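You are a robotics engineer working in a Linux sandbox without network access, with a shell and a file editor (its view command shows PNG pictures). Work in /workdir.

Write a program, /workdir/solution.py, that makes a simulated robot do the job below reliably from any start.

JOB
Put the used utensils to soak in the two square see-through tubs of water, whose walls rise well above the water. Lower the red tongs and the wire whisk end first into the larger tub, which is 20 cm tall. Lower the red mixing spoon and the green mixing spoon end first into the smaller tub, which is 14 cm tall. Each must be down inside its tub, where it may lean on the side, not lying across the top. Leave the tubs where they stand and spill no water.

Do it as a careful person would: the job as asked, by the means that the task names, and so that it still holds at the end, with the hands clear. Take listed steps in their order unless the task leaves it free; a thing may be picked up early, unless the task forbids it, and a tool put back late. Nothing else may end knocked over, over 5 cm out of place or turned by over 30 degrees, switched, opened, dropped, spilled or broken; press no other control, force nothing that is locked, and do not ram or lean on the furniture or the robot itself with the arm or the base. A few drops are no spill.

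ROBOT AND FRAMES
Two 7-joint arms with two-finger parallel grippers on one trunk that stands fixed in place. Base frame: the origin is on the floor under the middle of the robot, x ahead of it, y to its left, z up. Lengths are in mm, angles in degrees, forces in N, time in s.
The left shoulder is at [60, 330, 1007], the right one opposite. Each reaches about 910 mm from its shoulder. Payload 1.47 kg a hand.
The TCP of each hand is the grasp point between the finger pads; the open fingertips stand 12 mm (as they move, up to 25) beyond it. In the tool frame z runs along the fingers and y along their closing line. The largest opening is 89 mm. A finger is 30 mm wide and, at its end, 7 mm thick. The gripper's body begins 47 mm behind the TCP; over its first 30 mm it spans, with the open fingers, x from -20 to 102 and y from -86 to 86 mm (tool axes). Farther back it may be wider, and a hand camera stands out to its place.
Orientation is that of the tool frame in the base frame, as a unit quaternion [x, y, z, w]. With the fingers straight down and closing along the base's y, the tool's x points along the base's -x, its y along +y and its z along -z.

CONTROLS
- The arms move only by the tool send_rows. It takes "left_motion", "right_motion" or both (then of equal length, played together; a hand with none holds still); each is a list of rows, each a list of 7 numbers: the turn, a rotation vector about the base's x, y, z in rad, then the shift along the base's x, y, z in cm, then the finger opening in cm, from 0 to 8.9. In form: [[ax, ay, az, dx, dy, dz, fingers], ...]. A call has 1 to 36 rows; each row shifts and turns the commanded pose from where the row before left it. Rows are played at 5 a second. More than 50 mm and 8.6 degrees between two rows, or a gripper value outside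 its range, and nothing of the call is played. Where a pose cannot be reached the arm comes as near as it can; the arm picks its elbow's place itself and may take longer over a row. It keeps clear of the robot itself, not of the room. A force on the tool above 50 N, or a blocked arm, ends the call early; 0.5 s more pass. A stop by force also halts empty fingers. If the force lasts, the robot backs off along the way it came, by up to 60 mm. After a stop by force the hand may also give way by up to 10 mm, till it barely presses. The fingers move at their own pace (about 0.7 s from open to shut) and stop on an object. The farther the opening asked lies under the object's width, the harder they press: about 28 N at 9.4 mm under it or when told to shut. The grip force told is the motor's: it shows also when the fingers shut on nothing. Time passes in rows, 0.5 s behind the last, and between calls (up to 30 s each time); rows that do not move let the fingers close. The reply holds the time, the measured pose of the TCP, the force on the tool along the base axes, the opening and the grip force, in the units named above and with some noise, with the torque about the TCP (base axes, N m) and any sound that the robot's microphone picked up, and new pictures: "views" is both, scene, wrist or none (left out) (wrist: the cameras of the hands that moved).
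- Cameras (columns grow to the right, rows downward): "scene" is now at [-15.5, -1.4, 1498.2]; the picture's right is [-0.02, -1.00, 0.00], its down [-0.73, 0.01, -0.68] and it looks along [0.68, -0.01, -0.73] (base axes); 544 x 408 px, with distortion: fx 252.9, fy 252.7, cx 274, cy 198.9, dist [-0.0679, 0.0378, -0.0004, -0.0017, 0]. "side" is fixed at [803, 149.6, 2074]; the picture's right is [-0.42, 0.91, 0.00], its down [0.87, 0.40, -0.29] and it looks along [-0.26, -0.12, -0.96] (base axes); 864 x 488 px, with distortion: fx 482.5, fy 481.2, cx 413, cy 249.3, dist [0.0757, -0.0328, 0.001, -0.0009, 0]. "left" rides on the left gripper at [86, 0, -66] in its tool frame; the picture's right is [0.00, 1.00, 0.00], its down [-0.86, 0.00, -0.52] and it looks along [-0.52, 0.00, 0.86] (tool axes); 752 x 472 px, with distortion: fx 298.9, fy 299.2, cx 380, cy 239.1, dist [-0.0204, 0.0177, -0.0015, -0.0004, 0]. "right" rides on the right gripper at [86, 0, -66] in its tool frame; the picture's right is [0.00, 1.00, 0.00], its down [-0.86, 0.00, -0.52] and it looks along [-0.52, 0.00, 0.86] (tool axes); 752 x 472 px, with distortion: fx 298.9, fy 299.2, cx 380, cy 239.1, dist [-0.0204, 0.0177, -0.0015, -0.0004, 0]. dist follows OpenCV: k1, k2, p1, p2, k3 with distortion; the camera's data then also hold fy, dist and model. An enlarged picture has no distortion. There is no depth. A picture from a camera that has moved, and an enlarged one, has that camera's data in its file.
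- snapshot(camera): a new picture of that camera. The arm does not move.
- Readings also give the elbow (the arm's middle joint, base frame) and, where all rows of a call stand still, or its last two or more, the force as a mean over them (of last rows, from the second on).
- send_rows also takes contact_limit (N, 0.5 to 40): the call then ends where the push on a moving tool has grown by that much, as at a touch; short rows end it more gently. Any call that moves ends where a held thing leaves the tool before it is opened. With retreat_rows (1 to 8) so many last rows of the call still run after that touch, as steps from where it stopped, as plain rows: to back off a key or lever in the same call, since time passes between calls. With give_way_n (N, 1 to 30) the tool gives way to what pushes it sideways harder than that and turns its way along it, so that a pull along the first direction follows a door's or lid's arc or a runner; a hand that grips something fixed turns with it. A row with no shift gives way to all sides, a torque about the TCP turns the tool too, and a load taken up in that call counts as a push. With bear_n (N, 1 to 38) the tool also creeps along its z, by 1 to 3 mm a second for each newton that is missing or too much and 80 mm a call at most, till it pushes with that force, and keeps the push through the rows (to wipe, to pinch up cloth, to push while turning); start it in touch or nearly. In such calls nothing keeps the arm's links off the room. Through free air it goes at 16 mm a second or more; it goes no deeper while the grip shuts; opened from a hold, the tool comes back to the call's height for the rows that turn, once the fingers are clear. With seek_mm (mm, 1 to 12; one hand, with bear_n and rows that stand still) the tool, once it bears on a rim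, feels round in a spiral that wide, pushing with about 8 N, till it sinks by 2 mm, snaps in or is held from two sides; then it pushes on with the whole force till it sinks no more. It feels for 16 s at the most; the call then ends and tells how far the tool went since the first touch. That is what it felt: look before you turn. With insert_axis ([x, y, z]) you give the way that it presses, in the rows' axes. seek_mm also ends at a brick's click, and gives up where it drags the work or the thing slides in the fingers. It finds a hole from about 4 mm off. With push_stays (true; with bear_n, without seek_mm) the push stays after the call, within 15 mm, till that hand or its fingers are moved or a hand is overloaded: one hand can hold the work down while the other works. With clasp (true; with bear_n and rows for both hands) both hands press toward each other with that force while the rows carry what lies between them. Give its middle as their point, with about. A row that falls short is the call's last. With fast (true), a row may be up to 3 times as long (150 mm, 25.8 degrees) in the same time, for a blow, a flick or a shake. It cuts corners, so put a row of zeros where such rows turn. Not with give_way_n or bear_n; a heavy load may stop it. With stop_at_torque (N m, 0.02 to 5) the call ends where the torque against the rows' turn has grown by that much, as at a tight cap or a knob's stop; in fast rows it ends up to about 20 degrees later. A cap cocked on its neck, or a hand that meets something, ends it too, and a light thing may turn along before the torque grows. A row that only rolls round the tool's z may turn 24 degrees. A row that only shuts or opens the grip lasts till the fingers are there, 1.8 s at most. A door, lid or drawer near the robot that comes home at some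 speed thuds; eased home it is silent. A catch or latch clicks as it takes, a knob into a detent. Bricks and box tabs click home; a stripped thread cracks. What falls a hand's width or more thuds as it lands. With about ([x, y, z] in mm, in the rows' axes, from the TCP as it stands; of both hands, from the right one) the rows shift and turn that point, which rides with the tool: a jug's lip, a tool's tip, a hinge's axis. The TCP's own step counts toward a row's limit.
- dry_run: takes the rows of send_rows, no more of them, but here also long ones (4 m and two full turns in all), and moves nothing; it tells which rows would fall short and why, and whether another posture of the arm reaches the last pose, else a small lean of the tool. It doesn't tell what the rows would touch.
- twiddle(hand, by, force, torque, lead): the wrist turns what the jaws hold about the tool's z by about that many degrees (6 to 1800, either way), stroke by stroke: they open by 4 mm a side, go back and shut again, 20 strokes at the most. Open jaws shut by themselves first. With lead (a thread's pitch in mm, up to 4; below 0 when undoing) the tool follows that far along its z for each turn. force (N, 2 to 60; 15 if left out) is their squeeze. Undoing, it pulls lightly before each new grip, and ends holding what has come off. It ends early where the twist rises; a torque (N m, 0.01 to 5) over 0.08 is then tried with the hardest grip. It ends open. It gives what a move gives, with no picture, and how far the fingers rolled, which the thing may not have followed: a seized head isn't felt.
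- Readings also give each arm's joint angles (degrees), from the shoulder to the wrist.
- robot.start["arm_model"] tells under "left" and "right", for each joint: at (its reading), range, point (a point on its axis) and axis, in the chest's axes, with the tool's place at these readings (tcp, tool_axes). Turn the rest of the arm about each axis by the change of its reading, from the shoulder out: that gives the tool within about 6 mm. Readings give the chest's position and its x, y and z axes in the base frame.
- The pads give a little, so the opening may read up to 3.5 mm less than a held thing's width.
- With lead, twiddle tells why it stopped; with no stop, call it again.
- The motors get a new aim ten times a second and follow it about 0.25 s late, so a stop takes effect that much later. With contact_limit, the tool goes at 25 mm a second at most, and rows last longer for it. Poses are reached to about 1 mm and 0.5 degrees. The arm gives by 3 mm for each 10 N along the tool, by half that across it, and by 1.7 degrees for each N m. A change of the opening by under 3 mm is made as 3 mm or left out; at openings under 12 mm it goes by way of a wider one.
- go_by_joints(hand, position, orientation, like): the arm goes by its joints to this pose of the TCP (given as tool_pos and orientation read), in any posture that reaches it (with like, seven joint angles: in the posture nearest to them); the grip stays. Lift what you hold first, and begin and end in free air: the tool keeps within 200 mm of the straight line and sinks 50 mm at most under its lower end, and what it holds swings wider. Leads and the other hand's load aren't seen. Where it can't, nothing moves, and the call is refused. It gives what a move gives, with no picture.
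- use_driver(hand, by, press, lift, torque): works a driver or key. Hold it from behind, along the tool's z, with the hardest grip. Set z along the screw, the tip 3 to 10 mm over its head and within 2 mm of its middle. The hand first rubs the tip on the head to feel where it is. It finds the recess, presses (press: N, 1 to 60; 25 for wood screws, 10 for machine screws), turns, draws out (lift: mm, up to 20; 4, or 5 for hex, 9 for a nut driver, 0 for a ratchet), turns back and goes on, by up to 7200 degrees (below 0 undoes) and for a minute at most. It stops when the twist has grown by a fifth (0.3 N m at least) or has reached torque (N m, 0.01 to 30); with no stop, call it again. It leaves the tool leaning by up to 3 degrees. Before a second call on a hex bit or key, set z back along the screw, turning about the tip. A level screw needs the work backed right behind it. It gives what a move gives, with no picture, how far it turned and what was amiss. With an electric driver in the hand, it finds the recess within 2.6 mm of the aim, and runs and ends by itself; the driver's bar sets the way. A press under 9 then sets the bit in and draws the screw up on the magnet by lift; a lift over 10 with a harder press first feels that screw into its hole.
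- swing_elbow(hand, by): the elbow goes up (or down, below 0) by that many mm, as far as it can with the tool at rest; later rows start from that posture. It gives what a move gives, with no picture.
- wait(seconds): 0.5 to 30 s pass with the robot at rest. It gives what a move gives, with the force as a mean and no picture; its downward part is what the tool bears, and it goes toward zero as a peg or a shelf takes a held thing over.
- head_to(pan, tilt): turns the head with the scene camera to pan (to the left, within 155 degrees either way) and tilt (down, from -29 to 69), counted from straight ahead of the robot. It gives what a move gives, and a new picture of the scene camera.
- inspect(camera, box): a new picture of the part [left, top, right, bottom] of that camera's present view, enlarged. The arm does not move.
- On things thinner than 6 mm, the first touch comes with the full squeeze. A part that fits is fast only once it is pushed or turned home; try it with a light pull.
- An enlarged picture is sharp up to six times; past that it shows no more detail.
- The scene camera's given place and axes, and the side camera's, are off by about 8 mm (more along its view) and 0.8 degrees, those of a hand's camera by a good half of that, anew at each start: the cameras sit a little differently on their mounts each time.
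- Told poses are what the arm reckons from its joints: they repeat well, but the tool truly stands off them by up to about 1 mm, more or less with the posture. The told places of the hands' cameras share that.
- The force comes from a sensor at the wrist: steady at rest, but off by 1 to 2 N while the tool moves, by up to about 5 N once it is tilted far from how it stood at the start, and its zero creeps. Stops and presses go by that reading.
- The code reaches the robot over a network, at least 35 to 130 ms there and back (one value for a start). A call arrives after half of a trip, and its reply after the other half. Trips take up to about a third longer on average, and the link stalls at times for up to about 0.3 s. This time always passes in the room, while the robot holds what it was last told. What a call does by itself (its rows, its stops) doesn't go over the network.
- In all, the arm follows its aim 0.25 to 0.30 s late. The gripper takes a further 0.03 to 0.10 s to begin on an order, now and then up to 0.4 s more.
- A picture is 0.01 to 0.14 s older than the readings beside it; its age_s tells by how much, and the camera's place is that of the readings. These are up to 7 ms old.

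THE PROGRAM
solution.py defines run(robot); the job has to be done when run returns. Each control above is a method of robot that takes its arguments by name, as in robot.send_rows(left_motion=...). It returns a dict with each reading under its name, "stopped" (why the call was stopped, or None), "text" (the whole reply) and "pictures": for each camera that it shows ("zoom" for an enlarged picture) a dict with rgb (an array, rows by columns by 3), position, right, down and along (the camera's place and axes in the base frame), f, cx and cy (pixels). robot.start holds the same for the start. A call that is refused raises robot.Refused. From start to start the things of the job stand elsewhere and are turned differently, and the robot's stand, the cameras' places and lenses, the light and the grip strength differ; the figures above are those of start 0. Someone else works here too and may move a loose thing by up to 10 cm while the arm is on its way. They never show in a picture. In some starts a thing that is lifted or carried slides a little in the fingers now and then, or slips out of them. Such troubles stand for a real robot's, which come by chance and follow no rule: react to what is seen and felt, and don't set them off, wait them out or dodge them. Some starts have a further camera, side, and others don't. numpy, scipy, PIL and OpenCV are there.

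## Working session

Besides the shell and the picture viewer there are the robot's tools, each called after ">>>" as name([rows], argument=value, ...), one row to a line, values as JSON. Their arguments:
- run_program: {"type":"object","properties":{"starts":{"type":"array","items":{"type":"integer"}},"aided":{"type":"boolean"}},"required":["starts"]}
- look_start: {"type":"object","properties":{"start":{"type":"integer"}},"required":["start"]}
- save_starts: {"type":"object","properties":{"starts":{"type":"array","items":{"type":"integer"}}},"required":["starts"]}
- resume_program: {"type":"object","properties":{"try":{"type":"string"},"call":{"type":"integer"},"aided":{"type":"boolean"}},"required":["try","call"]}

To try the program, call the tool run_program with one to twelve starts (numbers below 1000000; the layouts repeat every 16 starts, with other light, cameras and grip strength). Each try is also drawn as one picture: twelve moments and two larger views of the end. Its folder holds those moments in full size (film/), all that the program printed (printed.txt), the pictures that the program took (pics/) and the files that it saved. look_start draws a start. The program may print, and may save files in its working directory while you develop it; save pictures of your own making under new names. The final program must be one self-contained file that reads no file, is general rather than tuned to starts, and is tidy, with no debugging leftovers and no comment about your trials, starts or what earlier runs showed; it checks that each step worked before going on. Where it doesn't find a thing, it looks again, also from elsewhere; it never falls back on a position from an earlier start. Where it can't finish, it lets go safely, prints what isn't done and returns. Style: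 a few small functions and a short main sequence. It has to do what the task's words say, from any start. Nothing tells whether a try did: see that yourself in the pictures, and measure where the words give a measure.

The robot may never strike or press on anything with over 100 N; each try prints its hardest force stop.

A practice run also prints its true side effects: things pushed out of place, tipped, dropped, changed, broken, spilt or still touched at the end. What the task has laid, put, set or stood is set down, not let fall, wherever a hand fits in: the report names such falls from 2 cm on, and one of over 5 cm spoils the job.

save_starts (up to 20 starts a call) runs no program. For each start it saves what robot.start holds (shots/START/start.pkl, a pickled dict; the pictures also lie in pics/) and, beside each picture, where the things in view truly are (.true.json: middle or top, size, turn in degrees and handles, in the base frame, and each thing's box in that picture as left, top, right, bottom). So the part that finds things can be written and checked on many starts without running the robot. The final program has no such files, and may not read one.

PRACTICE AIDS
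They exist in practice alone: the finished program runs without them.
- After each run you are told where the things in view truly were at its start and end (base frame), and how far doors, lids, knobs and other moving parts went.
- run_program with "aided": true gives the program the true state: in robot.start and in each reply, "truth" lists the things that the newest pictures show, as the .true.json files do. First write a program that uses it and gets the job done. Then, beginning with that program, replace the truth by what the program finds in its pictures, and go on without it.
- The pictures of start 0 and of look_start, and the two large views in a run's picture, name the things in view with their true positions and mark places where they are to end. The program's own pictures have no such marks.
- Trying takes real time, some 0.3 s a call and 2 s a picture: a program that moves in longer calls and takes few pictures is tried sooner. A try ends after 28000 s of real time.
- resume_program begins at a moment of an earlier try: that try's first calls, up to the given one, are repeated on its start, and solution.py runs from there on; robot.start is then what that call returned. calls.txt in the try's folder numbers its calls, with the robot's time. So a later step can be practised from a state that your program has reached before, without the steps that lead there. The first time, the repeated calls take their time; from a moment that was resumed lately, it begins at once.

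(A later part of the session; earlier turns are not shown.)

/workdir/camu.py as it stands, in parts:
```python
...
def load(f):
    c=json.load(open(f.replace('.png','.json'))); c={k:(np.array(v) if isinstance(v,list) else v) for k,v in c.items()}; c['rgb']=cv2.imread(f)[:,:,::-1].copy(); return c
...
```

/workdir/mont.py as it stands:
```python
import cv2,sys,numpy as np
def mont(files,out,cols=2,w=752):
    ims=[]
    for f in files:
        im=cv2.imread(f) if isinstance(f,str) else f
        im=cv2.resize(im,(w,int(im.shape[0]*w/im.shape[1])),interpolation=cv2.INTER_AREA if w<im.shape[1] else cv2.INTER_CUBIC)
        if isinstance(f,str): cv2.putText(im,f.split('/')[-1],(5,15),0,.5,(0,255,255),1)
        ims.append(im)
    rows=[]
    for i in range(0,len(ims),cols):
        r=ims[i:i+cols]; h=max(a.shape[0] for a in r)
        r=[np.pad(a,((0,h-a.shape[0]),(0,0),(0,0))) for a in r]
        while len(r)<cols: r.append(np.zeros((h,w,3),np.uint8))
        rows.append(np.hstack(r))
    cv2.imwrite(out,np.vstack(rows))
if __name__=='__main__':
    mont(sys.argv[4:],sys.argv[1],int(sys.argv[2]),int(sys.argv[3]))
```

View /workdir/runs/006_start0/film.png

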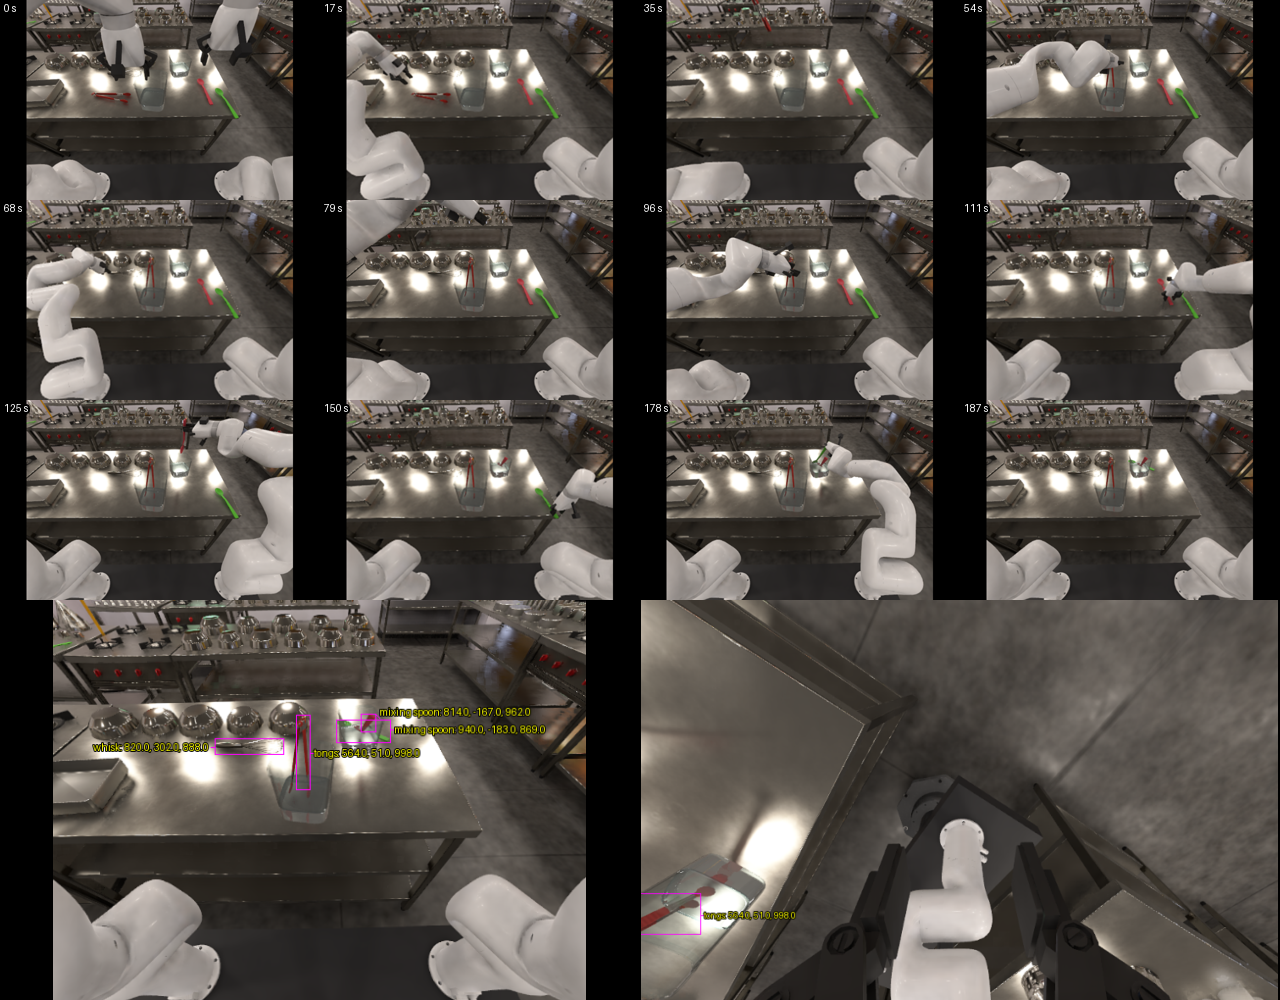

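```bash
cd /workdir && cut -c1-230 runs/006_start0/dbg.txt; ls runs/006_start0/pics | grep png | tr '\n' ' '
```

```text
#1 go_by_joints left t=1.9 p=[389.0, 266.3, 1259.8] F=[0.2, -0.1, 0.0] T=[0.02, 0.03, 0.0] w=88.8/0.1 q=[7, -17, 3, 85, 1, 111, -92] dq=1
#2 go_by_joints left t=3.6 p=[365.5, 453.8, 1268.1] F=[0.0, 0.0, 0.0] T=[0.01, 0.01, 0.0] w=88.8/0.0 q=[-23, -18, 1, 85, 0, 110, -46] dq=1
#3 go_by_joints left t=5.4 p=[245.1, 595.5, 1276.0] F=[0.3, 0.0, 0.0] T=[0.0, 0.06, 0.0] w=88.8/0.1 q=[-53, -20, -1, 85, 0, 110, 1] dq=2
#4 go_by_joints right t=7.2 p=[372.4, -335.0, 1282.8] F=[0.0, 0.0, 0.3] T=[-0.01, -0.01, 0.01] w=88.8/0.0 q=[28, -20, -18, 81, -7, 115, -94] dq=0
#5 go_by_joints right t=8.9 p=[339.1, -478.2, 1281.3] F=[-0.3, 0.2, 0.7] T=[-0.03, -0.03, 0.0] w=88.8/0.1 q=[-13, -20, -10, 83, -4, 113, -47] dq=1
#6 go_by_joints right t=10.7 p=[245.3, -595.5, 1276.2] F=[0.1, 0.2, 0.3] T=[-0.02, 0.02, 0.0] w=88.8/0.1 q=[-54, -20, -1, 85, 0, 110, 0] dq=1
    tongs 0.6380965656896529 [[-0.9  0.   0.4 34. ]
 [ 0.   1.   0.   0. ]
 [-0.4  0.  -0.9 30. ]
 [ 0.   0.   0.   1. ]]
#7 send_rows left t=13.9 p=[245.4, 595.4, 1275.9] F=[0.2, 0.0, -0.2] T=[0.0, 0.02, 0.0] w=51.9/0.0 q=[-53, -20, -1, 85, 0, 110, 0]
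#8 go_by_joints left t=16.6 p=[583.1, 460.0, 1021.5] F=[0.0, 0.0, 0.2] T=[0.01, 0.01, -0.01] w=51.9/0.0 q=[-23, 23, 0, 79, 21, 92, 56] dq=0
#9 send_rows left t=18.2 p=[584.1, 457.5, 1019.2] F=[0.0, 0.0, 0.2] T=[0.02, 0.01, -0.01] w=51.9/0.1 q=[-23, 23, 0, 79, 21, 92, 56]
    {'name': 'tongs', 'centre': [579.0, 345.0, 875.0], 'size': [269.0, 45.0, 30.0], 'yaw': -99.0, 'tilt': 0, 'foot_top_z': [860.0, 890.0], 'handles': [[569.0, 378.0, 875.0]]}
    {'name': 'whisk', 'centre': [818.0, 303.0, 888.0], 'size': [292.0, 64.0, 55.0], 'yaw': -97.0, 'tilt': 0, 'foot_top_z': [860.0, 915.0]}
    {'name': 'mixing spoon', 'centre': [614.0, -317.0, 869.0], 'size': [260.0, 45.0, 17.0], 'yaw': 6.0, 'tilt': 0, 'foot_top_z': [860.0, 877.0]}
    {'name': 'mixing spoon', 'centre': [506.0, -435.0, 868.0], 'size': [260.0, 45.0, 17.0], 'yaw': 12.0, 'tilt': 1, 'foot_top_z': [858.0, 878.0]}
    {'name': 'clear tub', 'centre': [516.0, 52.0, 960.0], 'size': [170.0, 170.0, 200.0], 'yaw': -9.0, 'tilt': 0, 'foot_top_z': [860.0, 1060.0]}
#10 send_rows left t=19.9 p=[584.2, 458.0, 903.0] F=[0.2, -0.1, -0.2] T=[0.0, 0.03, -0.02] w=51.9/0.1 q=[-22, 26, -1, 92, 22, 76, 50]
#11 send_rows left t=22.5 p=[584.5, 459.3, 886.8] F=[-0.3, -0.6, 3.9] T=[0.0, 0.05, -0.02] w=51.9/0.2 q=[-22, 28, -1, 94, 22, 74, 49]
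    touch: lowest corner 860.1931650240713 vs plan [ 0.7  0.7 -3.2]
#12 send_rows left t=23.4 p=[584.2, 459.2, 887.4] F=[0.0, -0.2, 0.0] T=[0.02, 0.0, 0.0] w=51.9/0.1 q=[-22, 28, -1, 93, 22, 74, 49]
#13 send_rows left t=25.4 p=[584.2, 459.9, 889.2] F=[-0.5, -0.4, 2.9] T=[0.02, 0.02, 0.02] w=16.0/27.7 q=[-22, 27, -1, 94, 22, 74, 49]
#14 send_rows left t=26.7 p=[584.3, 459.9, 889.2] F=[-0.5, -0.2, 2.9] T=[-0.02, 0.02, 0.02] w=16.0/28.2 q=[-22, 27, -1, 94, 22, 74, 49]
#15 send_rows left t=28.3 p=[583.4, 458.2, 1018.6] F=[0.0, 0.1, -1.3] T=[0.14, -0.03, 0.01] w=16.0/27.6 q=[-22, 23, -1, 79, 21, 92, 56]
    {'name': 'tongs', 'centre': [565.0, 346.0, 996.0], 'size': [269.0, 45.0, 30.0], 'yaw': -106.0, 'tilt': 4, 'foot_top_z': [972.0, 1021.0], 'handles': [[559.0, 380.0, 999.0]]}
    {'name': 'whisk', 'centre': [818.0, 303.0, 888.0], 'size': [292.0, 64.0, 55.0], 'yaw': -97.0, 'tilt': 0, 'foot_top_z': [860.0, 915.0]}
    {'name': 'mixing spoon', 'centre': [614.0, -317.0, 869.0], 'size': [260.0, 45.0, 17.0], 'yaw': 6.0, 'tilt': 0, 'foot_top_z': [860.0, 877.0]}
    {'name': 'mixing spoon', 'centre': [506.0, -435.0, 868.0], 'size': [260.0, 45.0, 17.0], 'yaw': 12.0, 'tilt': 1, 'foot_top_z': [858.0, 878.0]}
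    {'name': 'clear tub', 'centre': [516.0, 52.0, 960.0], 'size': [170.0, 170.0, 200.0], 'yaw': -9.0, 'tilt': 0, 'foot_top_z': [860.0, 1060.0]}
#16 wait {'seconds': 1}
    [ 0.1  0.  -1.3] [0.15, -0.01, -0.01]
    release 0.012477081220515043
#17 go_by_joints left t=32.9 p=[629.9, 329.4, 1462.0] F=[-0.1, -0.2, -2.7] T=[0.09, -0.15, 0.05] w=16.0/27.4 q=[-8, -3, 6, 68, 6, 54, 36] dq=11
#18 go_by_joints left t=34.9 p=[499.0, 195.9, 1547.2] F=[0.1, -0.1, -1.0] T=[0.05, 0.08, 0.02] w=16.0/27.8 q=[-1, -16, 16, 69, -6, 58, 28] dq=3
#19 go_by_joints left t=37.3 p=[570.8, 43.7, 1336.9] F=[0.2, 0.0, -1.2] T=[0.0, 0.02, 0.0] w=16.0/27.8 q=[29, -4, 6, 85, -26, 54, 33] dq=3
#20 send_rows left t=38.9 p=[572.1, 43.2, 1336.6] F=[0.2, 0.1, -1.2] T=[-0.01, 0.02, -0.01] w=16.0/27.7 q=[29, -4, 6, 84, -25, 54, 33]
    {'name': 'tongs', 'centre': [561.0, 46.0, 1218.0], 'size': [269.0, 45.0, 30.0], 'yaw': 142.0, 'tilt': 78, 'foot_top_z': [1082.0, 1354.0], 'handles': [[570.0, 55.0, 1250.0]]}
    {'name': 'whisk', 'centre': [818.0, 303.0, 888.0], 'size': [292.0, 64.0, 55.0], 'yaw': -97.0, 'tilt': 0, 'foot_top_z': [860.0, 915.0]}
    {'name': 'mixing spoon', 'centre': [614.0, -317.0, 869.0], 'size': [260.0, 45.0, 17.0], 'yaw': 6.0, 'tilt': 0, 'foot_top_z': [860.0, 877.0]}
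    {'name': 'mixing spoon', 'centre': [506.0, -435.0, 868.0], 'size': [260.0, 45.0, 17.0], 'yaw': 12.0, 'tilt': 1, 'foot_top_z': [858.0, 878.0]}
    {'name': 'clear tub', 'centre': [516.0, 52.0, 960.0], 'size': [170.0, 170.0, 200.0], 'yaw': -9.0, 'tilt': 0, 'foot_top_z': [860.0, 1060.0]}
#21 send_rows left t=47.6 p=[571.3, 42.7, 1136.0] F=[0.1, 0.0, -0.9] T=[0.0, 0.02, 0.0] w=16.0/27.7 q=[24, -8, 8, 119, -42, 25, 54]
#22 send_rows left t=50.5 p=[571.7, 42.8, 1118.2] F=[0.2, -0.3, -0.1] T=[-0.01, -0.03, 0.04] w=16.0/27.9 q=[23, -8, 8, 121, -45, 23, 57] STOP stopped in row 11 (left hand): the force on the tool changed by as much as was asked; th
    {'name': 'tongs', 'centre': [560.0, 45.0, 1000.0], 'size': [269.0, 45.0, 30.0], 'yaw': 142.0, 'tilt': 78, 'foot_top_z': [863.0, 1136.0], 'handles': [[569.0, 55.0, 1032.0]]}
    {'name': 'whisk', 'centre': [818.0, 303.0, 888.0], 'size': [292.0, 64.0, 55.0], 'yaw': -97.0, 'tilt': 0, 'foot_top_z': [860.0, 915.0]}
    {'name': 'mixing spoon', 'centre': [614.0, -317.0, 869.0], 'size': [260.0, 45.0, 17.0], 'yaw': 6.0, 'tilt': 0, 'foot_top_z': [860.0, 877.0]}
    {'name': 'mixing spoon', 'centre': [506.0, -435.0, 868.0], 'size': [260.0, 45.0, 17.0], 'yaw': 12.0, 'tilt': 1, 'foot_top_z': [858.0, 878.0]}
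    {'name': 'clear tub', 'centre': [516.0, 52.0, 960.0], 'size': [170.0, 170.0, 200.0], 'yaw': -9.0, 'tilt': 0, 'foot_top_z': [860.0, 1060.0]}
    {'name': 'clear tub', 'centre': [836.0, -152.0, 930.0], 'size': [150.0, 150.0, 140.0], 'yaw': -167.0, 'tilt': 0, 'foot_top_z': [860.0, 1000.0]}
    down [ 0.4 -0.2 11.6]
#23 send_rows left t=52.2 p=[571.6, 42.7, 1118.2] F=[0.0, 0.0, 0.2] T=[0.02, 0.02, 0.03] w=52.4/0.4 q=[23, -8, 8, 121, -45, 23, 57]
#24 send_rows left t=53.6 p=[524.4, 50.6, 1155.9] F=[0.2, -0.2, 0.2] T=[0.02, 0.04, 0.02] w=52.4/0.1 q=[26, -17, 8, 125, -39, 29, 53]
#25 send_rows left t=55.1 p=[524.7, 50.0, 1254.7] F=[0.4, 0.1, -0.1] T=[-0.02, 0.02, -0.02] w=52.4/0.0 q=[29, -17, 7, 110, -29, 42, 41]
    {'name': 'tongs', 'centre': [564.0, 51.0, 998.0], 'size': [269.0, 45.0, 30.0], 'yaw': 161.0, 'tilt': 75, 'foot_top_z': [864.0, 1132.0], 'handles': [[576.0, 62.0, 1029.0]]}
    {'name': 'whisk', 'centre': [818.0, 303.0, 888.0], 'size': [292.0, 64.0, 55.0], 'yaw': -97.0, 'tilt': 0, 'foot_top_z': [860.0, 915.0]}
    {'name': 'mixing spoon', 'centre': [614.0, -317.0, 869.0], 'size': [260.0, 45.0, 17.0], 'yaw': 6.0, 'tilt': 0, 'foot_top_z': [860.0, 877.0]}
    {'name': 'mixing spoon', 'centre': [506.0, -435.0, 868.0], 'size': [260.0, 45.0, 17.0], 'yaw': 12.0, 'tilt': 1, 'foot_top_z': [858.0, 878.0]}
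    {'name': 'clear tub', 'centre': [516.0, 52.0, 960.0], 'size': [170.0, 170.0, 200.0], 'yaw': -9.0, 'tilt': 0, 'foot_top_z': [860.0, 1060.0]}
    whisk 1.8817406150162181 [[ -1.    0.    0.3  17.8]
 [  0.1   0.9   0.5 -13.5]
 [ -0.2   0.5  -0.8  36.3]
 [  0.    0.    0.    1. ]]
#26 send_rows left t=57.7 p=[524.5, 50.1, 1255.6] F=[0.2, -0.1, 0.3] T=[0.02, 0.06, 0.01] w=52.4/0.1 q=[29, -17, 7, 110, -29, 42, 41]
#27 go_by_joints left t=59.8 p=[820.7, 432.5, 1026.8] F=[0.0, 0.6, 1.2] T=[-0.02, 0.07, -0.04] w=52.4/0.0 q=[-16, 49, 3, 46, 25, 64, 58] dq=4
#28 send_rows left t=60.7 p=[820.2, 433.0, 1026.5] F=[0.0, -0.1, 0.5] T=[0.03, 0.03, 0.0] w=52.4/0.0 q=[-15, 49, 3, 45, 25, 65, 59]
    {'name': 'tongs', 'centre': [564.0, 51.0, 998.0], 'size': [269.0, 45.0, 30.0], 'yaw': 161.0, 'tilt': 75, 'foot_top_z': [864.0, 1132.0], 'handles': [[576.0, 62.0, 1029.0]]}
    {'name': 'whisk', 'centre': [818.0, 303.0, 888.0], 'size': [292.0, 64.0, 55.0], 'yaw': -97.0, 'tilt': 0, 'foot_top_z': [860.0, 915.0]}
    {'name': 'mixing spoon', 'centre': [614.0, -317.0, 869.0], 'size': [260.0, 45.0, 17.0], 'yaw': 6.0, 'tilt': 0, 'foot_top_z': [860.0, 877.0]}
    {'name': 'mixing spoon', 'centre': [506.0, -435.0, 868.0], 'size': [260.0, 45.0, 17.0], 'yaw': 12.0, 'tilt': 1, 'foot_top_z': [858.0, 878.0]}
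#29 send_rows left t=62.1 p=[820.1, 432.0, 909.5] F=[0.0, 0.1, 0.5] T=[0.01, 0.03, -0.01] w=52.4/0.0 q=[-14, 50, 1, 62, 31, 50, 48]
#30 send_rows left t=64.7 p=[819.9, 432.2, 897.9] F=[-0.4, 0.1, 1.5] T=[0.04, 0.03, 0.01] w=52.4/0.1 q=[-14, 51, 1, 63, 32, 48, 48] STOP stopped in row 10 (left hand): the force on the tool changed by as much as was asked; the com
    touch: lowest corner 859.4419685274456 vs plan [-0.4 -0.2  1.6]
#31 send_rows left t=65.6 p=[819.9, 432.1, 900.7] F=[0.1, -0.2, 0.1] T=[0.03, 0.02, 0.01] w=52.4/0.1 q=[-14, 50, 1, 63, 32, 48, 48]
#32 send_rows left t=67.5 p=[820.7, 432.4, 904.9] F=[-0.1, 0.1, 4.1] T=[0.07, -0.02, 0.01] w=0.0/23.0 q=[-14, 50, 2, 63, 32, 48, 48]
#33 send_rows left t=68.8 p=[820.8, 432.4, 904.9] F=[0.3, 0.2, 4.1] T=[0.06, 0.03, -0.01] w=0.0/22.7 q=[-14, 50, 2, 63, 32, 48, 48]
#34 send_rows left t=70.6 p=[818.7, 432.3, 1022.6] F=[0.1, -0.1, 0.3] T=[0.03, 0.03, 0.0] w=0.0/22.2 q=[-14, 48, 0, 47, 28, 65, 57]
    {'name': 'tongs', 'centre': [564.0, 51.0, 998.0], 'size': [269.0, 45.0, 30.0], 'yaw': 161.0, 'tilt': 75, 'foot_top_z': [864.0, 1132.0], 'handles': [[576.0, 62.0, 1029.0]]}
    {'name': 'whisk', 'centre': [820.0, 302.0, 888.0], 'size': [292.0, 64.0, 55.0], 'yaw': -99.0, 'tilt': 0, 'foot_top_z': [860.0, 915.0]}
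    {'name': 'mixing spoon', 'centre': [614.0, -317.0, 869.0], 'size': [260.0, 45.0, 17.0], 'yaw': 6.0, 'tilt': 0, 'foot_top_z': [860.0, 877.0]}
    {'name': 'mixing spoon', 'centre': [506.0, -435.0, 868.0], 'size': [260.0, 45.0, 17.0], 'yaw': 12.0, 'tilt': 1, 'foot_top_z': [858.0, 878.0]}
#35 wait {'seconds': 1}
    [ 0.2 -0.2  0.3] [0.04, 0.04, 0.0]
    release 0.020580917464417033
#36 go_by_joints left t=74.6 p=[738.2, 21.2, 1424.2] F=[0.1, -0.2, 0.5] T=[0.06, 0.06, -0.01] w=0.0/22.9 q=[14, 34, 11, 35, 34, 43, 21] dq=1
#37 go_by_joints left t=77.2 p=[452.0, 10.5, 1501.2] F=[0.2, 0.1, 0.6] T=[0.06, 0.06, -0.04] w=0.0/22.4 q=[21, -7, 4, 64, 36, 68, -25] dq=8
#38 go_by_joints left t=78.5 p=[503.8, -4.7, 1358.0] F=[-0.3, 0.1, 0.6] T=[0.06, 0.01, 0.02] w=0.0/21.8 q=[33, -8, -4, 86, 30, 58, -44] dq=2
#39 send_rows left t=79.4 p=[504.5, -4.4, 1359.5] F=[0.4, 0.0, 1.3] T=[0.11, 0.11, -0.05] w=0.0/22.1 q=[33, -8, -4, 85, 29, 58, -43]
    {'name': 'tongs', 'centre': [564.0, 51.0, 998.0], 'size': [269.0, 45.0, 30.0], 'yaw': 161.0, 'tilt': 75, 'foot_top_z': [864.0, 1132.0], 'handles': [[576.0, 62.0, 1029.0]]}
    {'name': 'whisk', 'centre': [820.0, 302.0, 888.0], 'size': [292.0, 64.0, 55.0], 'yaw': -99.0, 'tilt': 0, 'foot_top_z': [860.0, 915.0]}
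    {'name': 'mixing spoon', 'centre': [614.0, -317.0, 869.0], 'size': [260.0, 45.0, 17.0], 'yaw': 6.0, 'tilt': 0, 'foot_top_z': [860.0, 877.0]}
    {'name': 'mixing spoon', 'centre': [506.0, -435.0, 868.0], 'size': [260.0, 45.0, 17.0], 'yaw': 12.0, 'tilt': 1, 'foot_top_z': [858.0, 878.0]}
    {'name': 'clear tub', 'centre': [516.0, 52.0, 960.0], 'size': [170.0, 170.0, 200.0], 'yaw': -9.0, 'tilt': 0, 'foot_top_z': [860.0, 1060.0]}
#40 send_rows left t=88.1 p=[504.3, -4.3, 1157.4] F=[0.2, 0.0, 0.6] T=[0.06, 0.05, -0.02] w=0.0/22.8 q=[37, -14, -4, 122, 45, 30, -65]
#41 send_rows left t=93.2 p=[505.1, -4.6, 1113.8] F=[0.0, -0.1, 0.5] T=[0.06, 0.03, 0.01] w=0.0/22.7 q=[39, -13, -5, 126, 53, 26, -74]
    {'name': 'tongs', 'centre': [564.0, 51.0, 998.0], 'size': [269.0, 45.0, 30.0], 'yaw': 161.0, 'tilt': 75, 'foot_top_z': [864.0, 1132.0], 'handles': [[576.0, 62.0, 1029.0]]}
    {'name': 'whisk', 'centre': [820.0, 302.0, 888.0], 'size': [292.0, 64.0, 55.0], 'yaw': -99.0, 'tilt': 0, 'foot_top_z': [860.0, 915.0]}
    {'name': 'mixing spoon', 'centre': [614.0, -317.0, 869.0], 'size': [260.0, 45.0, 17.0], 'yaw': 6.0, 'tilt': 0, 'foot_top_z': [860.0, 877.0]}
    {'name': 'mixing spoon', 'centre': [506.0, -435.0, 868.0], 'size': [260.0, 45.0, 17.0], 'yaw': 12.0, 'tilt': 1, 'foot_top_z': [858.0, 878.0]}
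    {'name': 'clear tub', 'centre': [516.0, 52.0, 960.0], 'size': [170.0, 170.0, 200.0], 'yaw': -9.0, 'tilt': 0, 'foot_top_z': [860.0, 1060.0]}
    {'name': 'clear tub', 'centre': [836.0, -152.0, 930.0], 'size': [150.0, 150.0, 140.0], 'yaw': -167.0, 'tilt': 0, 'foot_top_z': [860.0, 1000.0]}
    down [  0.9  -0.4 -14.6]
#42 send_rows left t=94.8 p=[505.0, -4.6, 1113.7] F=[0.2, -0.1, 0.7] T=[0.09, 0.06, -0.02] w=51.2/0.0 q=[39, -13, -5, 126, 53, 26, -74]
#43 send_rows left t=96.2 p=[481.0, 37.8, 1149.1] F=[0.1, -0.1, 0.6] T=[0.07, 0.05, -0.01] w=51.7/0.0 q=[35, -22, -6, 130, 46, 32, -69]
#44 send_rows left t=97.8 p=[481.1, 37.4, 1249.8] F=[0.0, 0.3, 1.1] T=[0.05, 0.06, -0.02] w=51.7/0.0 q=[31, -22, -4, 115, 36, 45, -57]
    {'name': 'tongs', 'centre': [564.0, 51.0, 998.0], 'size': [269.0, 45.0, 30.0], 'yaw': 161.0, 'tilt': 75, 'foot_top_z': [864.0, 1132.0], 'handles': [[576.0, 62.0, 1029.0]]}
    {'name': 'whisk', 'centre': [820.0, 302.0, 888.0], 'size': [292.0, 64.0, 55.0], 'yaw': -99.0, 'tilt': 0, 'foot_top_z': [860.0, 915.0]}
    {'name': 'mixing spoon', 'centre': [614.0, -317.0, 869.0], 'size': [260.0, 45.0, 17.0], 'yaw': 6.0, 'tilt': 0, 'foot_top_z': [860.0, 877.0]}
    {'name': 'mixing spoon', 'centre': [506.0, -435.0, 868.0], 'size': [260.0, 45.0, 17.0], 'yaw': 12.0, 'tilt': 1, 'foot_top_z': [858.0, 878.0]}
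    {'name': 'clear tub', 'centre': [516.0, 52.0, 960.0], 'size': [170.0, 170.0, 200.0], 'yaw': -9.0, 'tilt': 0, 'foot_top_z': [860.0, 1060.0]}
#45 go_by_joints left t=99.5 p=[494.5, 368.5, 1257.4] F=[0.1, -0.7, 1.0] T=[0.12, 0.1, 0.05] w=51.7/0.1 q=[-11, -21, -3, 100, 18, 77, -28] dq=1
#46 go_by_joints left t=101.2 p=[245.6, 595.9, 1276.0] F=[0.3, 0.4, 0.0] T=[-0.04, 0.04, 0.0] w=51.7/0.1 q=[-54, -20, -1, 85, 0, 110, 0] dq=1
    red spoon 1.3406373112014407 [[ 1.   0.   0.2 45.3]
 [ 0.  -1.   0.   0. ]
 [ 0.2  0.  -1.  28.2]
 [ 0.   0.   0.   1. ]]
#47 send_rows right t=104.0 p=[245.8, -595.1, 1276.1] F=[0.0, 0.4, 0.3] T=[-0.08, 0.01, -0.01] w=51.9/0.2 q=[-54, -20, -1, 85, 0, 110, 0]
#48 go_by_joints right t=105.9 p=[529.6, -325.7, 1018.1] F=[-0.1, 0.3, 0.1] T=[-0.05, -0.02, -0.02] w=51.9/0.0 q=[-1, -9, 1, 121, 1, 58, -6] dq=1
#49 send_rows right t=106.7 p=[529.5, -325.8, 1018.0] F=[-0.3, 0.3, -0.4] T=[-0.05, -0.04, -0.01] w=51.9/0.1 q=[-1, -9, 1, 122, 1, 58, -7]
    {'name': 'tongs', 'centre': [564.0, 51.0, 998.0], 'size': [269.0, 45.0, 30.0], 'yaw': 161.0, 'tilt': 75, 'foot_top_z': [864.0, 1132.0], 'handles': [[576.0, 62.0, 1029.0]]}
    {'name': 'whisk', 'centre': [820.0, 302.0, 888.0], 'size': [292.0, 64.0, 55.0], 'yaw': -99.0, 'tilt': 0, 'foot_top_z': [860.0, 915.0]}
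    {'name': 'mixing spoon', 'centre': [614.0, -317.0, 869.0], 'size': [260.0, 45.0, 17.0], 'yaw': 6.0, 'tilt': 0, 'foot_top_z': [860.0, 877.0]}
    {'name': 'mixing spoon', 'centre': [506.0, -435.0, 868.0], 'size': [260.0, 45.0, 17.0], 'yaw': 12.0, 'tilt': 1, 'foot_top_z': [858.0, 878.0]}
    {'name': 'clear tub', 'centre': [836.0, -152.0, 930.0], 'size': [150.0, 150.0, 140.0], 'yaw': -167.0, 'tilt': 0, 'foot_top_z': [860.0, 1000.0]}
    {'name': 'clear tub', 'centre': [516.0, 52.0, 960.0], 'size': [170.0, 170.0, 200.0], 'yaw': -9.0, 'tilt': 0, 'foot_top_z': [860.0, 1060.0]}
#50 send_rows right t=108.2 p=[530.5, -326.2, 903.5] F=[-0.2, 0.6, 0.3] T=[-0.09, -0.02, -0.02] w=51.9/0.1 q=[0, -1, 0, 132, 2, 39, -7]
#51 send_rows right t=111.3 p=[530.0, -325.8, 884.9] F=[-0.3, 0.5, 0.4] T=[-0.06, -0.01, -0.02] w=51.9/0.0 q=[0, 0, 0, 134, 2, 36, -7] STOP stopped in row 11 (right hand): the force on the tool changed by as much as was asked; the
    touch: lowest corner 860.3165335168263 vs plan [ 0.2  0.1 -3.3]
#52 send_rows right t=112.1 p=[529.4, -326.0, 888.2] F=[-0.2, 0.4, -0.3] T=[-0.07, -0.02, -0.01] w=51.9/0.1 q=[0, 0, 0, 134, 2, 36, -7]
#53 send_rows right t=113.7 p=[529.3, -326.0, 888.3] F=[0.1, 0.2, 0.2] T=[-0.06, -0.01, -0.03] w=22.4/27.9 q=[0, 0, 1, 134, 1, 36, -6]
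#54 send_rows right t=115.0 p=[529.3, -326.0, 888.3] F=[0.0, 0.1, 0.2] T=[-0.05, 0.0, -0.03] w=22.4/28.2 q=[0, 0, 1, 134, 1, 36, -6]
#55 send_rows right t=116.6 p=[529.2, -326.6, 1018.5] F=[-0.1, 0.3, -1.1] T=[-0.05, 0.04, -0.01] w=22.4/28.4 q=[0, -9, 0, 121, 2, 58, -7]
    {'name': 'tongs', 'centre': [564.0, 51.0, 998.0], 'size': [269.0, 45.0, 30.0], 'yaw': 161.0, 'tilt': 75, 'foot_top_z': [864.0, 1132.0], 'handles': [[576.0, 62.0, 1029.0]]}
    {'name': 'whisk', 'centre': [820.0, 302.0, 888.0], 'size': [292.0, 64.0, 55.0], 'yaw': -99.0, 'tilt': 0, 'foot_top_z': [860.0, 915.0]}
    {'name': 'mixing spoon', 'centre': [614.0, -317.0, 999.0], 'size': [260.0, 45.0, 17.0], 'yaw': 6.0, 'tilt': 0, 'foot_top_z': [990.0, 1008.0]}
    {'name': 'mixing spoon', 'centre': [506.0, -435.0, 868.0], 'size': [260.0, 45.0, 17.0], 'yaw': 12.0, 'tilt': 1, 'foot_top_z': [858.0, 878.0]}
    {'name': 'clear tub', 'centre': [836.0, -152.0, 930.0], 'size': [150.0, 150.0, 140.0], 'yaw': -167.0, 'tilt': 0, 'foot_top_z': [860.0, 1000.0]}
    {'name': 'clear tub', 'centre': [516.0, 52.0, 960.0], 'size': [170.0, 170.0, 200.0], 'yaw': -9.0, 'tilt': 0, 'foot_top_z': [860.0, 1060.0]}
#56 wait {'seconds': 1}
    [ 0.1  0.5 -0.9] [-0.08, 0.06, -0.02]
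    release 0.38224110055445876
#57 go_by_joints right t=120.8 p=[518.5, -258.8, 1412.9] F=[1.1, 0.6, -0.7] T=[-0.04, 0.14, 0.01] w=22.4/28.1 q=[8, -23, -9, 94, 35, 60, 26] dq=1
#58 go_by_joints right t=122.1 p=[532.2, -167.8, 1451.0] F=[0.3, 0.4, -1.2] T=[0.04, 0.02, 0.0] w=22.4/27.7 q=[8, -16, -5, 86, 54, 62, 41] dq=0
#59 go_by_joints right t=124.4 p=[762.7, -165.6, 1239.2] F=[0.4, 0.3, -0.6] T=[-0.05, 0.06, 0.01] w=22.4/27.7 q=[1, 18, 2, 82, 86, 47, 67] dq=1
#60 send_rows right t=125.4 p=[761.6, -165.8, 1240.0] F=[0.3, 0.4, -0.7] T=[-0.03, 0.04, -0.01] w=22.4/28.3 q=[1, 18, 2, 82, 86, 47, 67]
    {'name': 'tongs', 'centre': [564.0, 51.0, 998.0], 'size': [269.0, 45.0, 30.0], 'yaw': 161.0, 'tilt': 75, 'foot_top_z': [864.0, 1132.0], 'handles': [[576.0, 62.0, 1029.0]]}
    {'name': 'whisk', 'centre': [820.0, 302.0, 888.0], 'size': [292.0, 64.0, 55.0], 'yaw': -99.0, 'tilt': 0, 'foot_top_z': [860.0, 915.0]}
    {'name': 'mixing spoon', 'centre': [801.0, -152.0, 1160.0], 'size': [260.0, 45.0, 17.0], 'yaw': -8.0, 'tilt': 98, 'foot_top_z': [1029.0, 1290.0]}
    {'name': 'mixing spoon', 'centre': [506.0, -435.0, 868.0], 'size': [260.0, 45.0, 17.0], 'yaw': 12.0, 'tilt': 1, 'foot_top_z': [858.0, 878.0]}
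    {'name': 'clear tub', 'centre': [836.0, -152.0, 930.0], 'size': [150.0, 150.0, 140.0], 'yaw': -167.0, 'tilt': 0, 'foot_top_z': [860.0, 1000.0]}
    {'name': 'clear tub', 'centre': [516.0, 52.0, 960.0], 'size': [170.0, 170.0, 200.0], 'yaw': -9.0, 'tilt': 0, 'foot_top_z': [860.0, 1060.0]}
#61 send_rows right t=131.8 p=[762.7, -166.5, 1099.9] F=[0.4, 0.3, -0.8] T=[-0.02, 0.04, 0.01] w=22.4/27.8 q=[-1, 22, 4, 94, 100, 48, 45]
#62 send_rows right t=137.0 p=[763.4, -165.9, 1062.1] F=[1.0, 0.4, 0.4] T=[-0.02, -0.09, 0.05] w=22.0/27.9 q=[-2, 25, 5, 96, 103, 48, 39] STOP stopped in row 22 (right hand): the force on the tool changed by as much as was asked; 
    {'name': 'tongs', 'centre': [564.0, 51.0, 998.0], 'size': [269.0, 45.0, 30.0], 'yaw': 161.0, 'tilt': 75, 'foot_top_z': [864.0, 1132.0], 'handles': [[576.0, 62.0, 1029.0]]}
    {'name': 'whisk', 'centre': [820.0, 302.0, 888.0], 'size': [292.0, 64.0, 55.0], 'yaw': -99.0, 'tilt': 0, 'foot_top_z': [860.0, 915.0]}
    {'name': 'mixing spoon', 'centre': [801.0, -153.0, 987.0], 'size': [260.0, 45.0, 17.0], 'yaw': -9.0, 'tilt': 98, 'foot_top_z': [857.0, 1118.0]}
    {'name': 'mixing spoon', 'centre': [506.0, -435.0, 868.0], 'size': [260.0, 45.0, 17.0], 'yaw': 12.0, 'tilt': 1, 'foot_top_z': [858.0, 878.0]}
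    {'name': 'clear tub', 'centre': [836.0, -152.0, 930.0], 'size': [150.0, 150.0, 140.0], 'yaw': -167.0, 'tilt': 0, 'foot_top_z': [860.0, 1000.0]}
    {'name': 'clear tub', 'centre': [516.0, 52.0, 960.0], 'size': [170.0, 170.0, 200.0], 'yaw': -9.0, 'tilt': 0, 'foot_top_z': [860.0, 1060.0]}
    down [ 0.8 -0.2 -7.3]
#63 send_rows right t=139.4 p=[763.5, -165.9, 1061.2] F=[0.5, 0.2, 0.1] T=[-0.02, 0.03, 0.04] w=51.9/0.0 q=[-2, 25, 5, 96, 103, 48, 39]
#64 send_rows right t=140.7 p=[726.0, -211.7, 1071.4] F=[0.7, 0.3, -0.6] T=[0.06, -0.02, 0.06] w=51.9/0.0 q=[-6, 17, 3, 105, 102, 54, 38]
#65 send_rows right t=142.1 p=[726.2, -211.9, 1171.7] F=[0.4, 0.2, -0.4] T=[0.03, -0.01, 0.02] w=51.9/0.1 q=[-5, 12, 2, 98, 93, 52, 53]
    {'name': 'tongs', 'centre': [564.0, 51.0, 998.0], 'size': [269.0, 45.0, 30.0], 'yaw': 161.0, 'tilt': 75, 'foot_top_z': [864.0, 1132.0], 'handles': [[576.0, 62.0, 1029.0]]}
    {'name': 'whisk', 'centre': [820.0, 302.0, 888.0], 'size': [292.0, 64.0, 55.0], 'yaw': -99.0, 'tilt': 0, 'foot_top_z': [860.0, 915.0]}
    {'name': 'mixing spoon', 'centre': [814.0, -167.0, 962.0], 'size': [260.0, 45.0, 17.0], 'yaw': 2.0, 'tilt': 122, 'foot_top_z': [851.0, 1072.0]}
    {'name': 'mixing spoon', 'centre': [506.0, -435.0, 868.0], 'size': [260.0, 45.0, 17.0], 'yaw': 12.0, 'tilt': 1, 'foot_top_z': [858.0, 878.0]}
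    {'name': 'clear tub', 'centre': [836.0, -152.0, 930.0], 'size': [150.0, 150.0, 140.0], 'yaw': -167.0, 'tilt': 0, 'foot_top_z': [860.0, 1000.0]}
    {'name': 'clear tub', 'centre': [516.0, 52.0, 960.0], 'size': [170.0, 170.0, 200.0], 'yaw': -9.0, 'tilt': 0, 'foot_top_z': [860.0, 1060.0]}
    green spoon 1.9162960717414894 [[-1.  0.  0. 25.]
 [ 0.  1.  0.  0.]
 [-0.  0. -1. 26.]
 [ 0.  0.  0.  1.]]
#66 send_rows right t=144.4 p=[726.2, -212.0, 1171.4] F=[0.5, 0.3, -0.2] T=[0.01, 0.0, 0.02] w=51.9/0.1 q=[-5, 12, 3, 98, 93, 52, 53]
#67 go_by_joints right t=146.1 p=[586.4, -304.7, 1089.3] F=[0.5, 0.3, -0.6] T=[0.01, 0.02, 0.03] w=51.9/0.0 q=[-20, -5, 7, 115, 50, 62, 98] dq=1
#68 go_by_joints right t=148.0 p=[403.1, -457.0, 1016.5] F=[0.2, -0.1, 0.1] T=[0.01, 0.03, 0.0] w=51.9/0.0 q=[-36, -23, 13, 130, 5, 72, 143] dq=0
#69 send_rows right t=148.9 p=[403.3, -456.8, 1015.2] F=[0.6, 0.1, 0.2] T=[-0.02, 0.09, 0.0] w=51.9/0.1 q=[-36, -22, 13, 130, 5, 72, 143]
    {'name': 'tongs', 'centre': [564.0, 51.0, 998.0], 'size': [269.0, 45.0, 30.0], 'yaw': 161.0, 'tilt': 75, 'foot_top_z': [864.0, 1132.0], 'handles': [[576.0, 62.0, 1029.0]]}
    {'name': 'whisk', 'centre': [820.0, 302.0, 888.0], 'size': [292.0, 64.0, 55.0], 'yaw': -99.0, 'tilt': 0, 'foot_top_z': [860.0, 915.0]}
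    {'name': 'mixing spoon', 'centre': [814.0, -167.0, 962.0], 'size': [260.0, 45.0, 17.0], 'yaw': 2.0, 'tilt': 122, 'foot_top_z': [851.0, 1072.0]}
    {'name': 'mixing spoon', 'centre': [506.0, -435.0, 868.0], 'size': [260.0, 45.0, 17.0], 'yaw': 12.0, 'tilt': 1, 'foot_top_z': [858.0, 878.0]}
#70 send_rows right t=150.3 p=[403.7, -456.2, 900.2] F=[0.6, 0.1, -0.5] T=[-0.03, 0.09, 0.0] w=51.9/0.0 q=[-36, -15, 15, 144, 5, 51, 144]
#71 send_rows right t=153.4 p=[403.8, -457.7, 882.6] F=[0.3, 0.1, 0.6] T=[-0.06, 0.1, 0.01] w=51.9/0.1 q=[-36, -13, 15, 145, 5, 47, 144] STOP stopped in row 11 (right hand): the force on the tool changed by as much as was asked; t
    touch: lowest corner 860.2564145388397 vs plan [ 0.5 -0.9 -3.4]
#72 send_rows right t=154.2 p=[403.9, -457.4, 885.8] F=[0.2, 0.3, -0.2] T=[-0.05, 0.04, 0.0] w=51.9/0.1 q=[-36, -14, 15, 145, 5, 48, 144]
#73 send_rows right t=155.9 p=[403.9, -457.5, 885.9] F=[0.5, 0.3, 0.1] T=[-0.06, 0.07, -0.01] w=24.4/28.2 q=[-36, -14, 15, 145, 5, 48, 144]
#74 send_rows right t=157.1 p=[403.9, -457.5, 885.9] F=[0.5, 0.6, -0.1] T=[-0.11, 0.06, -0.01] w=24.4/28.1 q=[-36, -14, 15, 145, 5, 48, 144]
#75 send_rows right t=158.8 p=[403.0, -457.7, 1016.0] F=[0.7, 0.0, -1.4] T=[-0.03, 0.17, -0.01] w=24.4/27.3 q=[-36, -22, 13, 130, 5, 72, 143]
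    {'name': 'tongs', 'centre': [564.0, 51.0, 998.0], 'size': [269.0, 45.0, 30.0], 'yaw': 161.0, 'tilt': 75, 'foot_top_z': [864.0, 1132.0], 'handles': [[576.0, 62.0, 1029.0]]}
    {'name': 'whisk', 'centre': [820.0, 302.0, 888.0], 'size': [292.0, 64.0, 55.0], 'yaw': -99.0, 'tilt': 0, 'foot_top_z': [860.0, 915.0]}
    {'name': 'mixing spoon', 'centre': [814.0, -167.0, 962.0], 'size': [260.0, 45.0, 17.0], 'yaw': 2.0, 'tilt': 122, 'foot_top_z': [851.0, 1072.0]}
    {'name': 'mixing spoon', 'centre': [505.0, -435.0, 998.0], 'size': [260.0, 45.0, 17.0], 'yaw': 12.0, 'tilt': 1, 'foot_top_z': [989.0, 1007.0]}
#76 wait {'seconds': 1}
    [ 0.2  0.2 -0.9] [-0.06, 0.11, 0.0]
    release 0.24223449494350419
#77 go_by_joints right t=163.1 p=[542.8, -570.8, 1232.8] F=[0.2, 0.3, -0.7] T=[-0.09, 0.09, -0.04] w=24.4/27.6 q=[-31, -12, 2, 102, 7, 53, 91] dq=1
#78 go_by_joints right t=165.2 p=[744.2, -597.6, 1445.2] F=[0.7, 0.5, -1.1] T=[-0.05, 0.02, -0.1] w=24.4/27.7 q=[-19, 22, -3, 56, 14, 19, 27] dq=1
#79 go_by_joints right t=166.7 p=[892.5, -215.3, 1240.2] F=[-0.3, 0.1, -0.9] T=[-0.02, -0.01, -0.02] w=24.4/27.7 q=[9, 42, 0, 57, 22, 4, 7] dq=1
#80 send_rows right t=167.5 p=[892.7, -218.6, 1238.1] F=[0.4, 0.5, -0.7] T=[-0.04, 0.05, -0.07] w=24.4/28.0 q=[9, 41, 1, 57, 22, 4, 7]
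    {'name': 'tongs', 'centre': [564.0, 51.0, 998.0], 'size': [269.0, 45.0, 30.0], 'yaw': 161.0, 'tilt': 75, 'foot_top_z': [864.0, 1132.0], 'handles': [[576.0, 62.0, 1029.0]]}
    {'name': 'whisk', 'centre': [820.0, 302.0, 888.0], 'size': [292.0, 64.0, 55.0], 'yaw': -99.0, 'tilt': 0, 'foot_top_z': [860.0, 915.0]}
    {'name': 'mixing spoon', 'centre': [814.0, -167.0, 962.0], 'size': [260.0, 45.0, 17.0], 'yaw': 2.0, 'tilt': 122, 'foot_top_z': [851.0, 1072.0]}
    {'name': 'mixing spoon', 'centre': [914.0, -167.0, 1145.0], 'size': [260.0, 45.0, 17.0], 'yaw': 89.0, 'tilt': 91, 'foot_top_z': [1019.0, 1270.0]}
    {'name': 'clear tub', 'centre': [836.0, -152.0, 930.0], 'size': [150.0, 150.0, 140.0], 'yaw': -167.0, 'tilt': 0, 'foot_top_z': [860.0, 1000.0]}
#81 send_rows right t=173.7 p=[892.8, -218.0, 1100.4] F=[0.9, 0.4, -1.1] T=[-0.03, -0.02, -0.05] w=24.4/27.8 q=[-4, 47, 23, 72, 17, -17, -3]
#82 send_rows right t=178.2 p=[892.4, -217.4, 1067.2] F=[0.5, 0.1, 0.4] T=[0.08, -0.06, -0.06] w=24.4/27.5 q=[-6, 50, 26, 74, 14, -21, -3] STOP stopped in row 19 (right hand): the force on the tool changed by as much as was asked;
    {'name': 'tongs', 'centre': [564.0, 51.0, 998.0], 'size': [269.0, 45.0, 30.0], 'yaw': 161.0, 'tilt': 75, 'foot_top_z': [864.0, 1132.0], 'handles': [[576.0, 62.0, 1029.0]]}
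    {'name': 'whisk', 'centre': [820.0, 302.0, 888.0], 'size': [292.0, 64.0, 55.0], 'yaw': -99.0, 'tilt': 0, 'foot_top_z': [860.0, 915.0]}
    {'name': 'mixing spoon', 'centre': [814.0, -167.0, 962.0], 'size': [260.0, 45.0, 17.0], 'yaw': 2.0, 'tilt': 122, 'foot_top_z': [851.0, 1072.0]}
    {'name': 'mixing spoon', 'centre': [921.0, -165.0, 974.0], 'size': [260.0, 45.0, 17.0], 'yaw': 82.0, 'tilt': 95, 'foot_top_z': [849.0, 1099.0]}
    {'name': 'clear tub', 'centre': [836.0, -152.0, 930.0], 'size': [150.0, 150.0, 140.0], 'yaw': -167.0, 'tilt': 0, 'foot_top_z': [860.0, 1000.0]}
    down [-0.1 -0.3 -2.2]
#83 send_rows right t=179.8 p=[892.5, -217.5, 1067.3] F=[0.3, -0.2, -0.5] T=[0.02, -0.01, 0.01] w=52.4/0.2 q=[-6, 50, 26, 74, 14, -21, -3]
#84 send_rows right t=180.9 p=[834.4, -228.6, 1079.4] F=[0.4, 0.1, -0.4] T=[0.01, -0.02, -0.01] w=51.9/0.1 q=[-15, 39, 33, 94, 11, -28, 0]
#85 send_rows right t=182.4 p=[834.7, -228.6, 1179.9] F=[0.8, 0.3, -0.1] T=[-0.01, 0.02, -0.04] w=51.9/0.1 q=[-8, 30, 25, 88, 19, -15, 0]
    {'name': 'tongs', 'centre': [564.0, 51.0, 998.0], 'size': [269.0, 45.0, 30.0], 'yaw': 161.0, 'tilt': 75, 'foot_top_z': [864.0, 1132.0], 'handles': [[576.0, 62.0, 1029.0]]}
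    {'name': 'whisk', 'centre': [820.0, 302.0, 888.0], 'size': [292.0, 64.0, 55.0], 'yaw': -99.0, 'tilt': 0, 'foot_top_z': [860.0, 915.0]}
    {'name': 'mixing spoon', 'centre': [814.0, -167.0, 962.0], 'size': [260.0, 45.0, 17.0], 'yaw': 2.0, 'tilt': 122, 'foot_top_z': [851.0, 1072.0]}
    {'name': 'mixing spoon', 'centre': [940.0, -183.0, 869.0], 'size': [260.0, 45.0, 17.0], 'yaw': 56.0, 'tilt': 0, 'foot_top_z': [860.0, 877.0]}
    {'name': 'clear tub', 'centre': [836.0, -152.0, 930.0], 'size': [150.0, 150.0, 140.0], 'yaw': -167.0, 'tilt': 0, 'foot_top_z': [860.0, 1000.0]}
#86 go_by_joints right t=185.3 p=[670.6, -523.9, 1234.3] F=[0.1, 0.4, -0.3] T=[-0.04, -0.01, -0.04] w=51.9/0.2 q=[-27, 5, 7, 86, 10, 48, 0] dq=5
#87 go_by_joints right t=187.4 p=[246.5, -594.8, 1276.4] F=[0.4, 0.1, -0.7] T=[-0.03, 0.06, -0.02] w=51.9/0.1 q=[-53, -20, -1, 85, 0, 110, 0] dq=2
000_left.png 000_right.png 000_scene.png 000_side.png 012_left.png 019_left.png 019_scene.png 025_left.png 025_scene.png 028_left.png 028_scene.png 030_left.png 030_scene.png 031_left.png 031_scene.png 034_left.png 042_left.png 042_scene.png 048_left.png 048_scene.png 051_left.png 051_scene.png 053_left.png 053_scene.png 054_left.png 054_scene.png 060_right.png 067_right.png 067_scene.png 073_right.png 073_scene.png 075_right.png 075_scene.png 077_right.png 077_scene.png 078_right.png 078_scene.png 082_right.png 089_right.png 089_scene.png 094_right.png 094_scene.png 096_right.png 096_scene.png 098_right.png 098_scene.png 099_right.png 099_scene.png 
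```

```bash
cd /workdir && cat > inhand.py <<'EOF'
import pickle,sys,numpy as np
from scipy.spatial.transform import Rotation as R
np.set_printoptions(suppress=True,precision=0,linewidth=200)
for d in sys.argv[1:]:
  log=pickle.load(open(d+'/log.pkl','rb')); last={}
  for i,(n,k,r,p) in enumerate(log):
    last.update(r)
    for h in('left','right'):
        if h+'_tool_pos' in last and last[h+'_finger_force']>15 and p:
            P=np.array(last[h+'_tool_pos']); M=R.from_quat(last[h+'_orientation']).as_matrix()
            c=[((np.array(t['centre'])-P)@M,t['name']) for t in r.get('truth',[]) if t['name'] in('tongs','whisk','mixing spoon')]
            c=[x for x in c if abs(x[0][1])<25 and np.linalg.norm(x[0])<150]
            for v,nm in c: print(d[-8:],i+1,h,nm,v,'ang %.1f'%np.degrees(np.arctan2(v[2]-20,abs(v[0]))),'w',last[h+'_gripper_width'],'g',(np.array([0,0,-10])@M))
EOF
python3 inhand.py runs/006_start0; cd runs/006_start0/pics; python3 /workdir/mont.py /workdir/my/a.png 3 1800 012_left.png 019_left.png 025_left.png 028_left.png 030_left.png 042_left.png 067_right.png 073_right.png 089_right.png 094_right.png 096_right.png 094_scene.png
```

```text
6_start0 15 left tongs [-94.  -0.  68.] ang 27.2 w 16.0 g [4. 0. 9.]
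6_start0 20 left tongs [-100.   -1.   64.] ang 23.9 w 16.0 g [-8. -0.  6.]
6_start0 22 left tongs [-100.   -0.   64.] ang 23.6 w 16.0 g [-8.  0.  6.]
6_start0 55 right mixing spoon [81. -1. 34.] ang 9.9 w 22.4 g [-2.  0. 10.]
6_start0 60 right mixing spoon [76.  2. 48.] ang 20.1 w 22.4 g [9. 3. 2.]
6_start0 62 right mixing spoon [72.  2. 46.] ang 19.6 w 22.0 g [9. 3. 2.]
6_start0 75 right mixing spoon [-104.    1.   18.] ang -1.1 w 24.4 g [ 0.  0. 10.]
6_start0 80 right mixing spoon [-97.   2.  49.] ang 16.4 w 24.4 g [-8.  5.  2.]
6_start0 82 right mixing spoon [-133.    2.  -45.] ang -25.9 w 24.4 g [-8.  5.  2.]
6_start0 82 right mixing spoon [-95.   2.  56.] ang 20.7 w 24.4 g [-8.  5.  2.]
```

View /workdir/my/a.png

```text
read_image /workdir/my/a.png failed: ret.returncode=1, ret.stderr=b'convert: the picture is 5400x4737 pixels; each side may be at most 4096\n'
```

```bash
cd /workdir/runs/006_start0/pics; python3 /workdir/mont.py /workdir/my/a.png 3 600 012_left.png 019_left.png 025_left.png 028_left.png 030_left.png 042_left.png 067_right.png 073_right.png 089_right.png 094_right.png 096_right.png 094_scene.png
```

```text
(no output)
```

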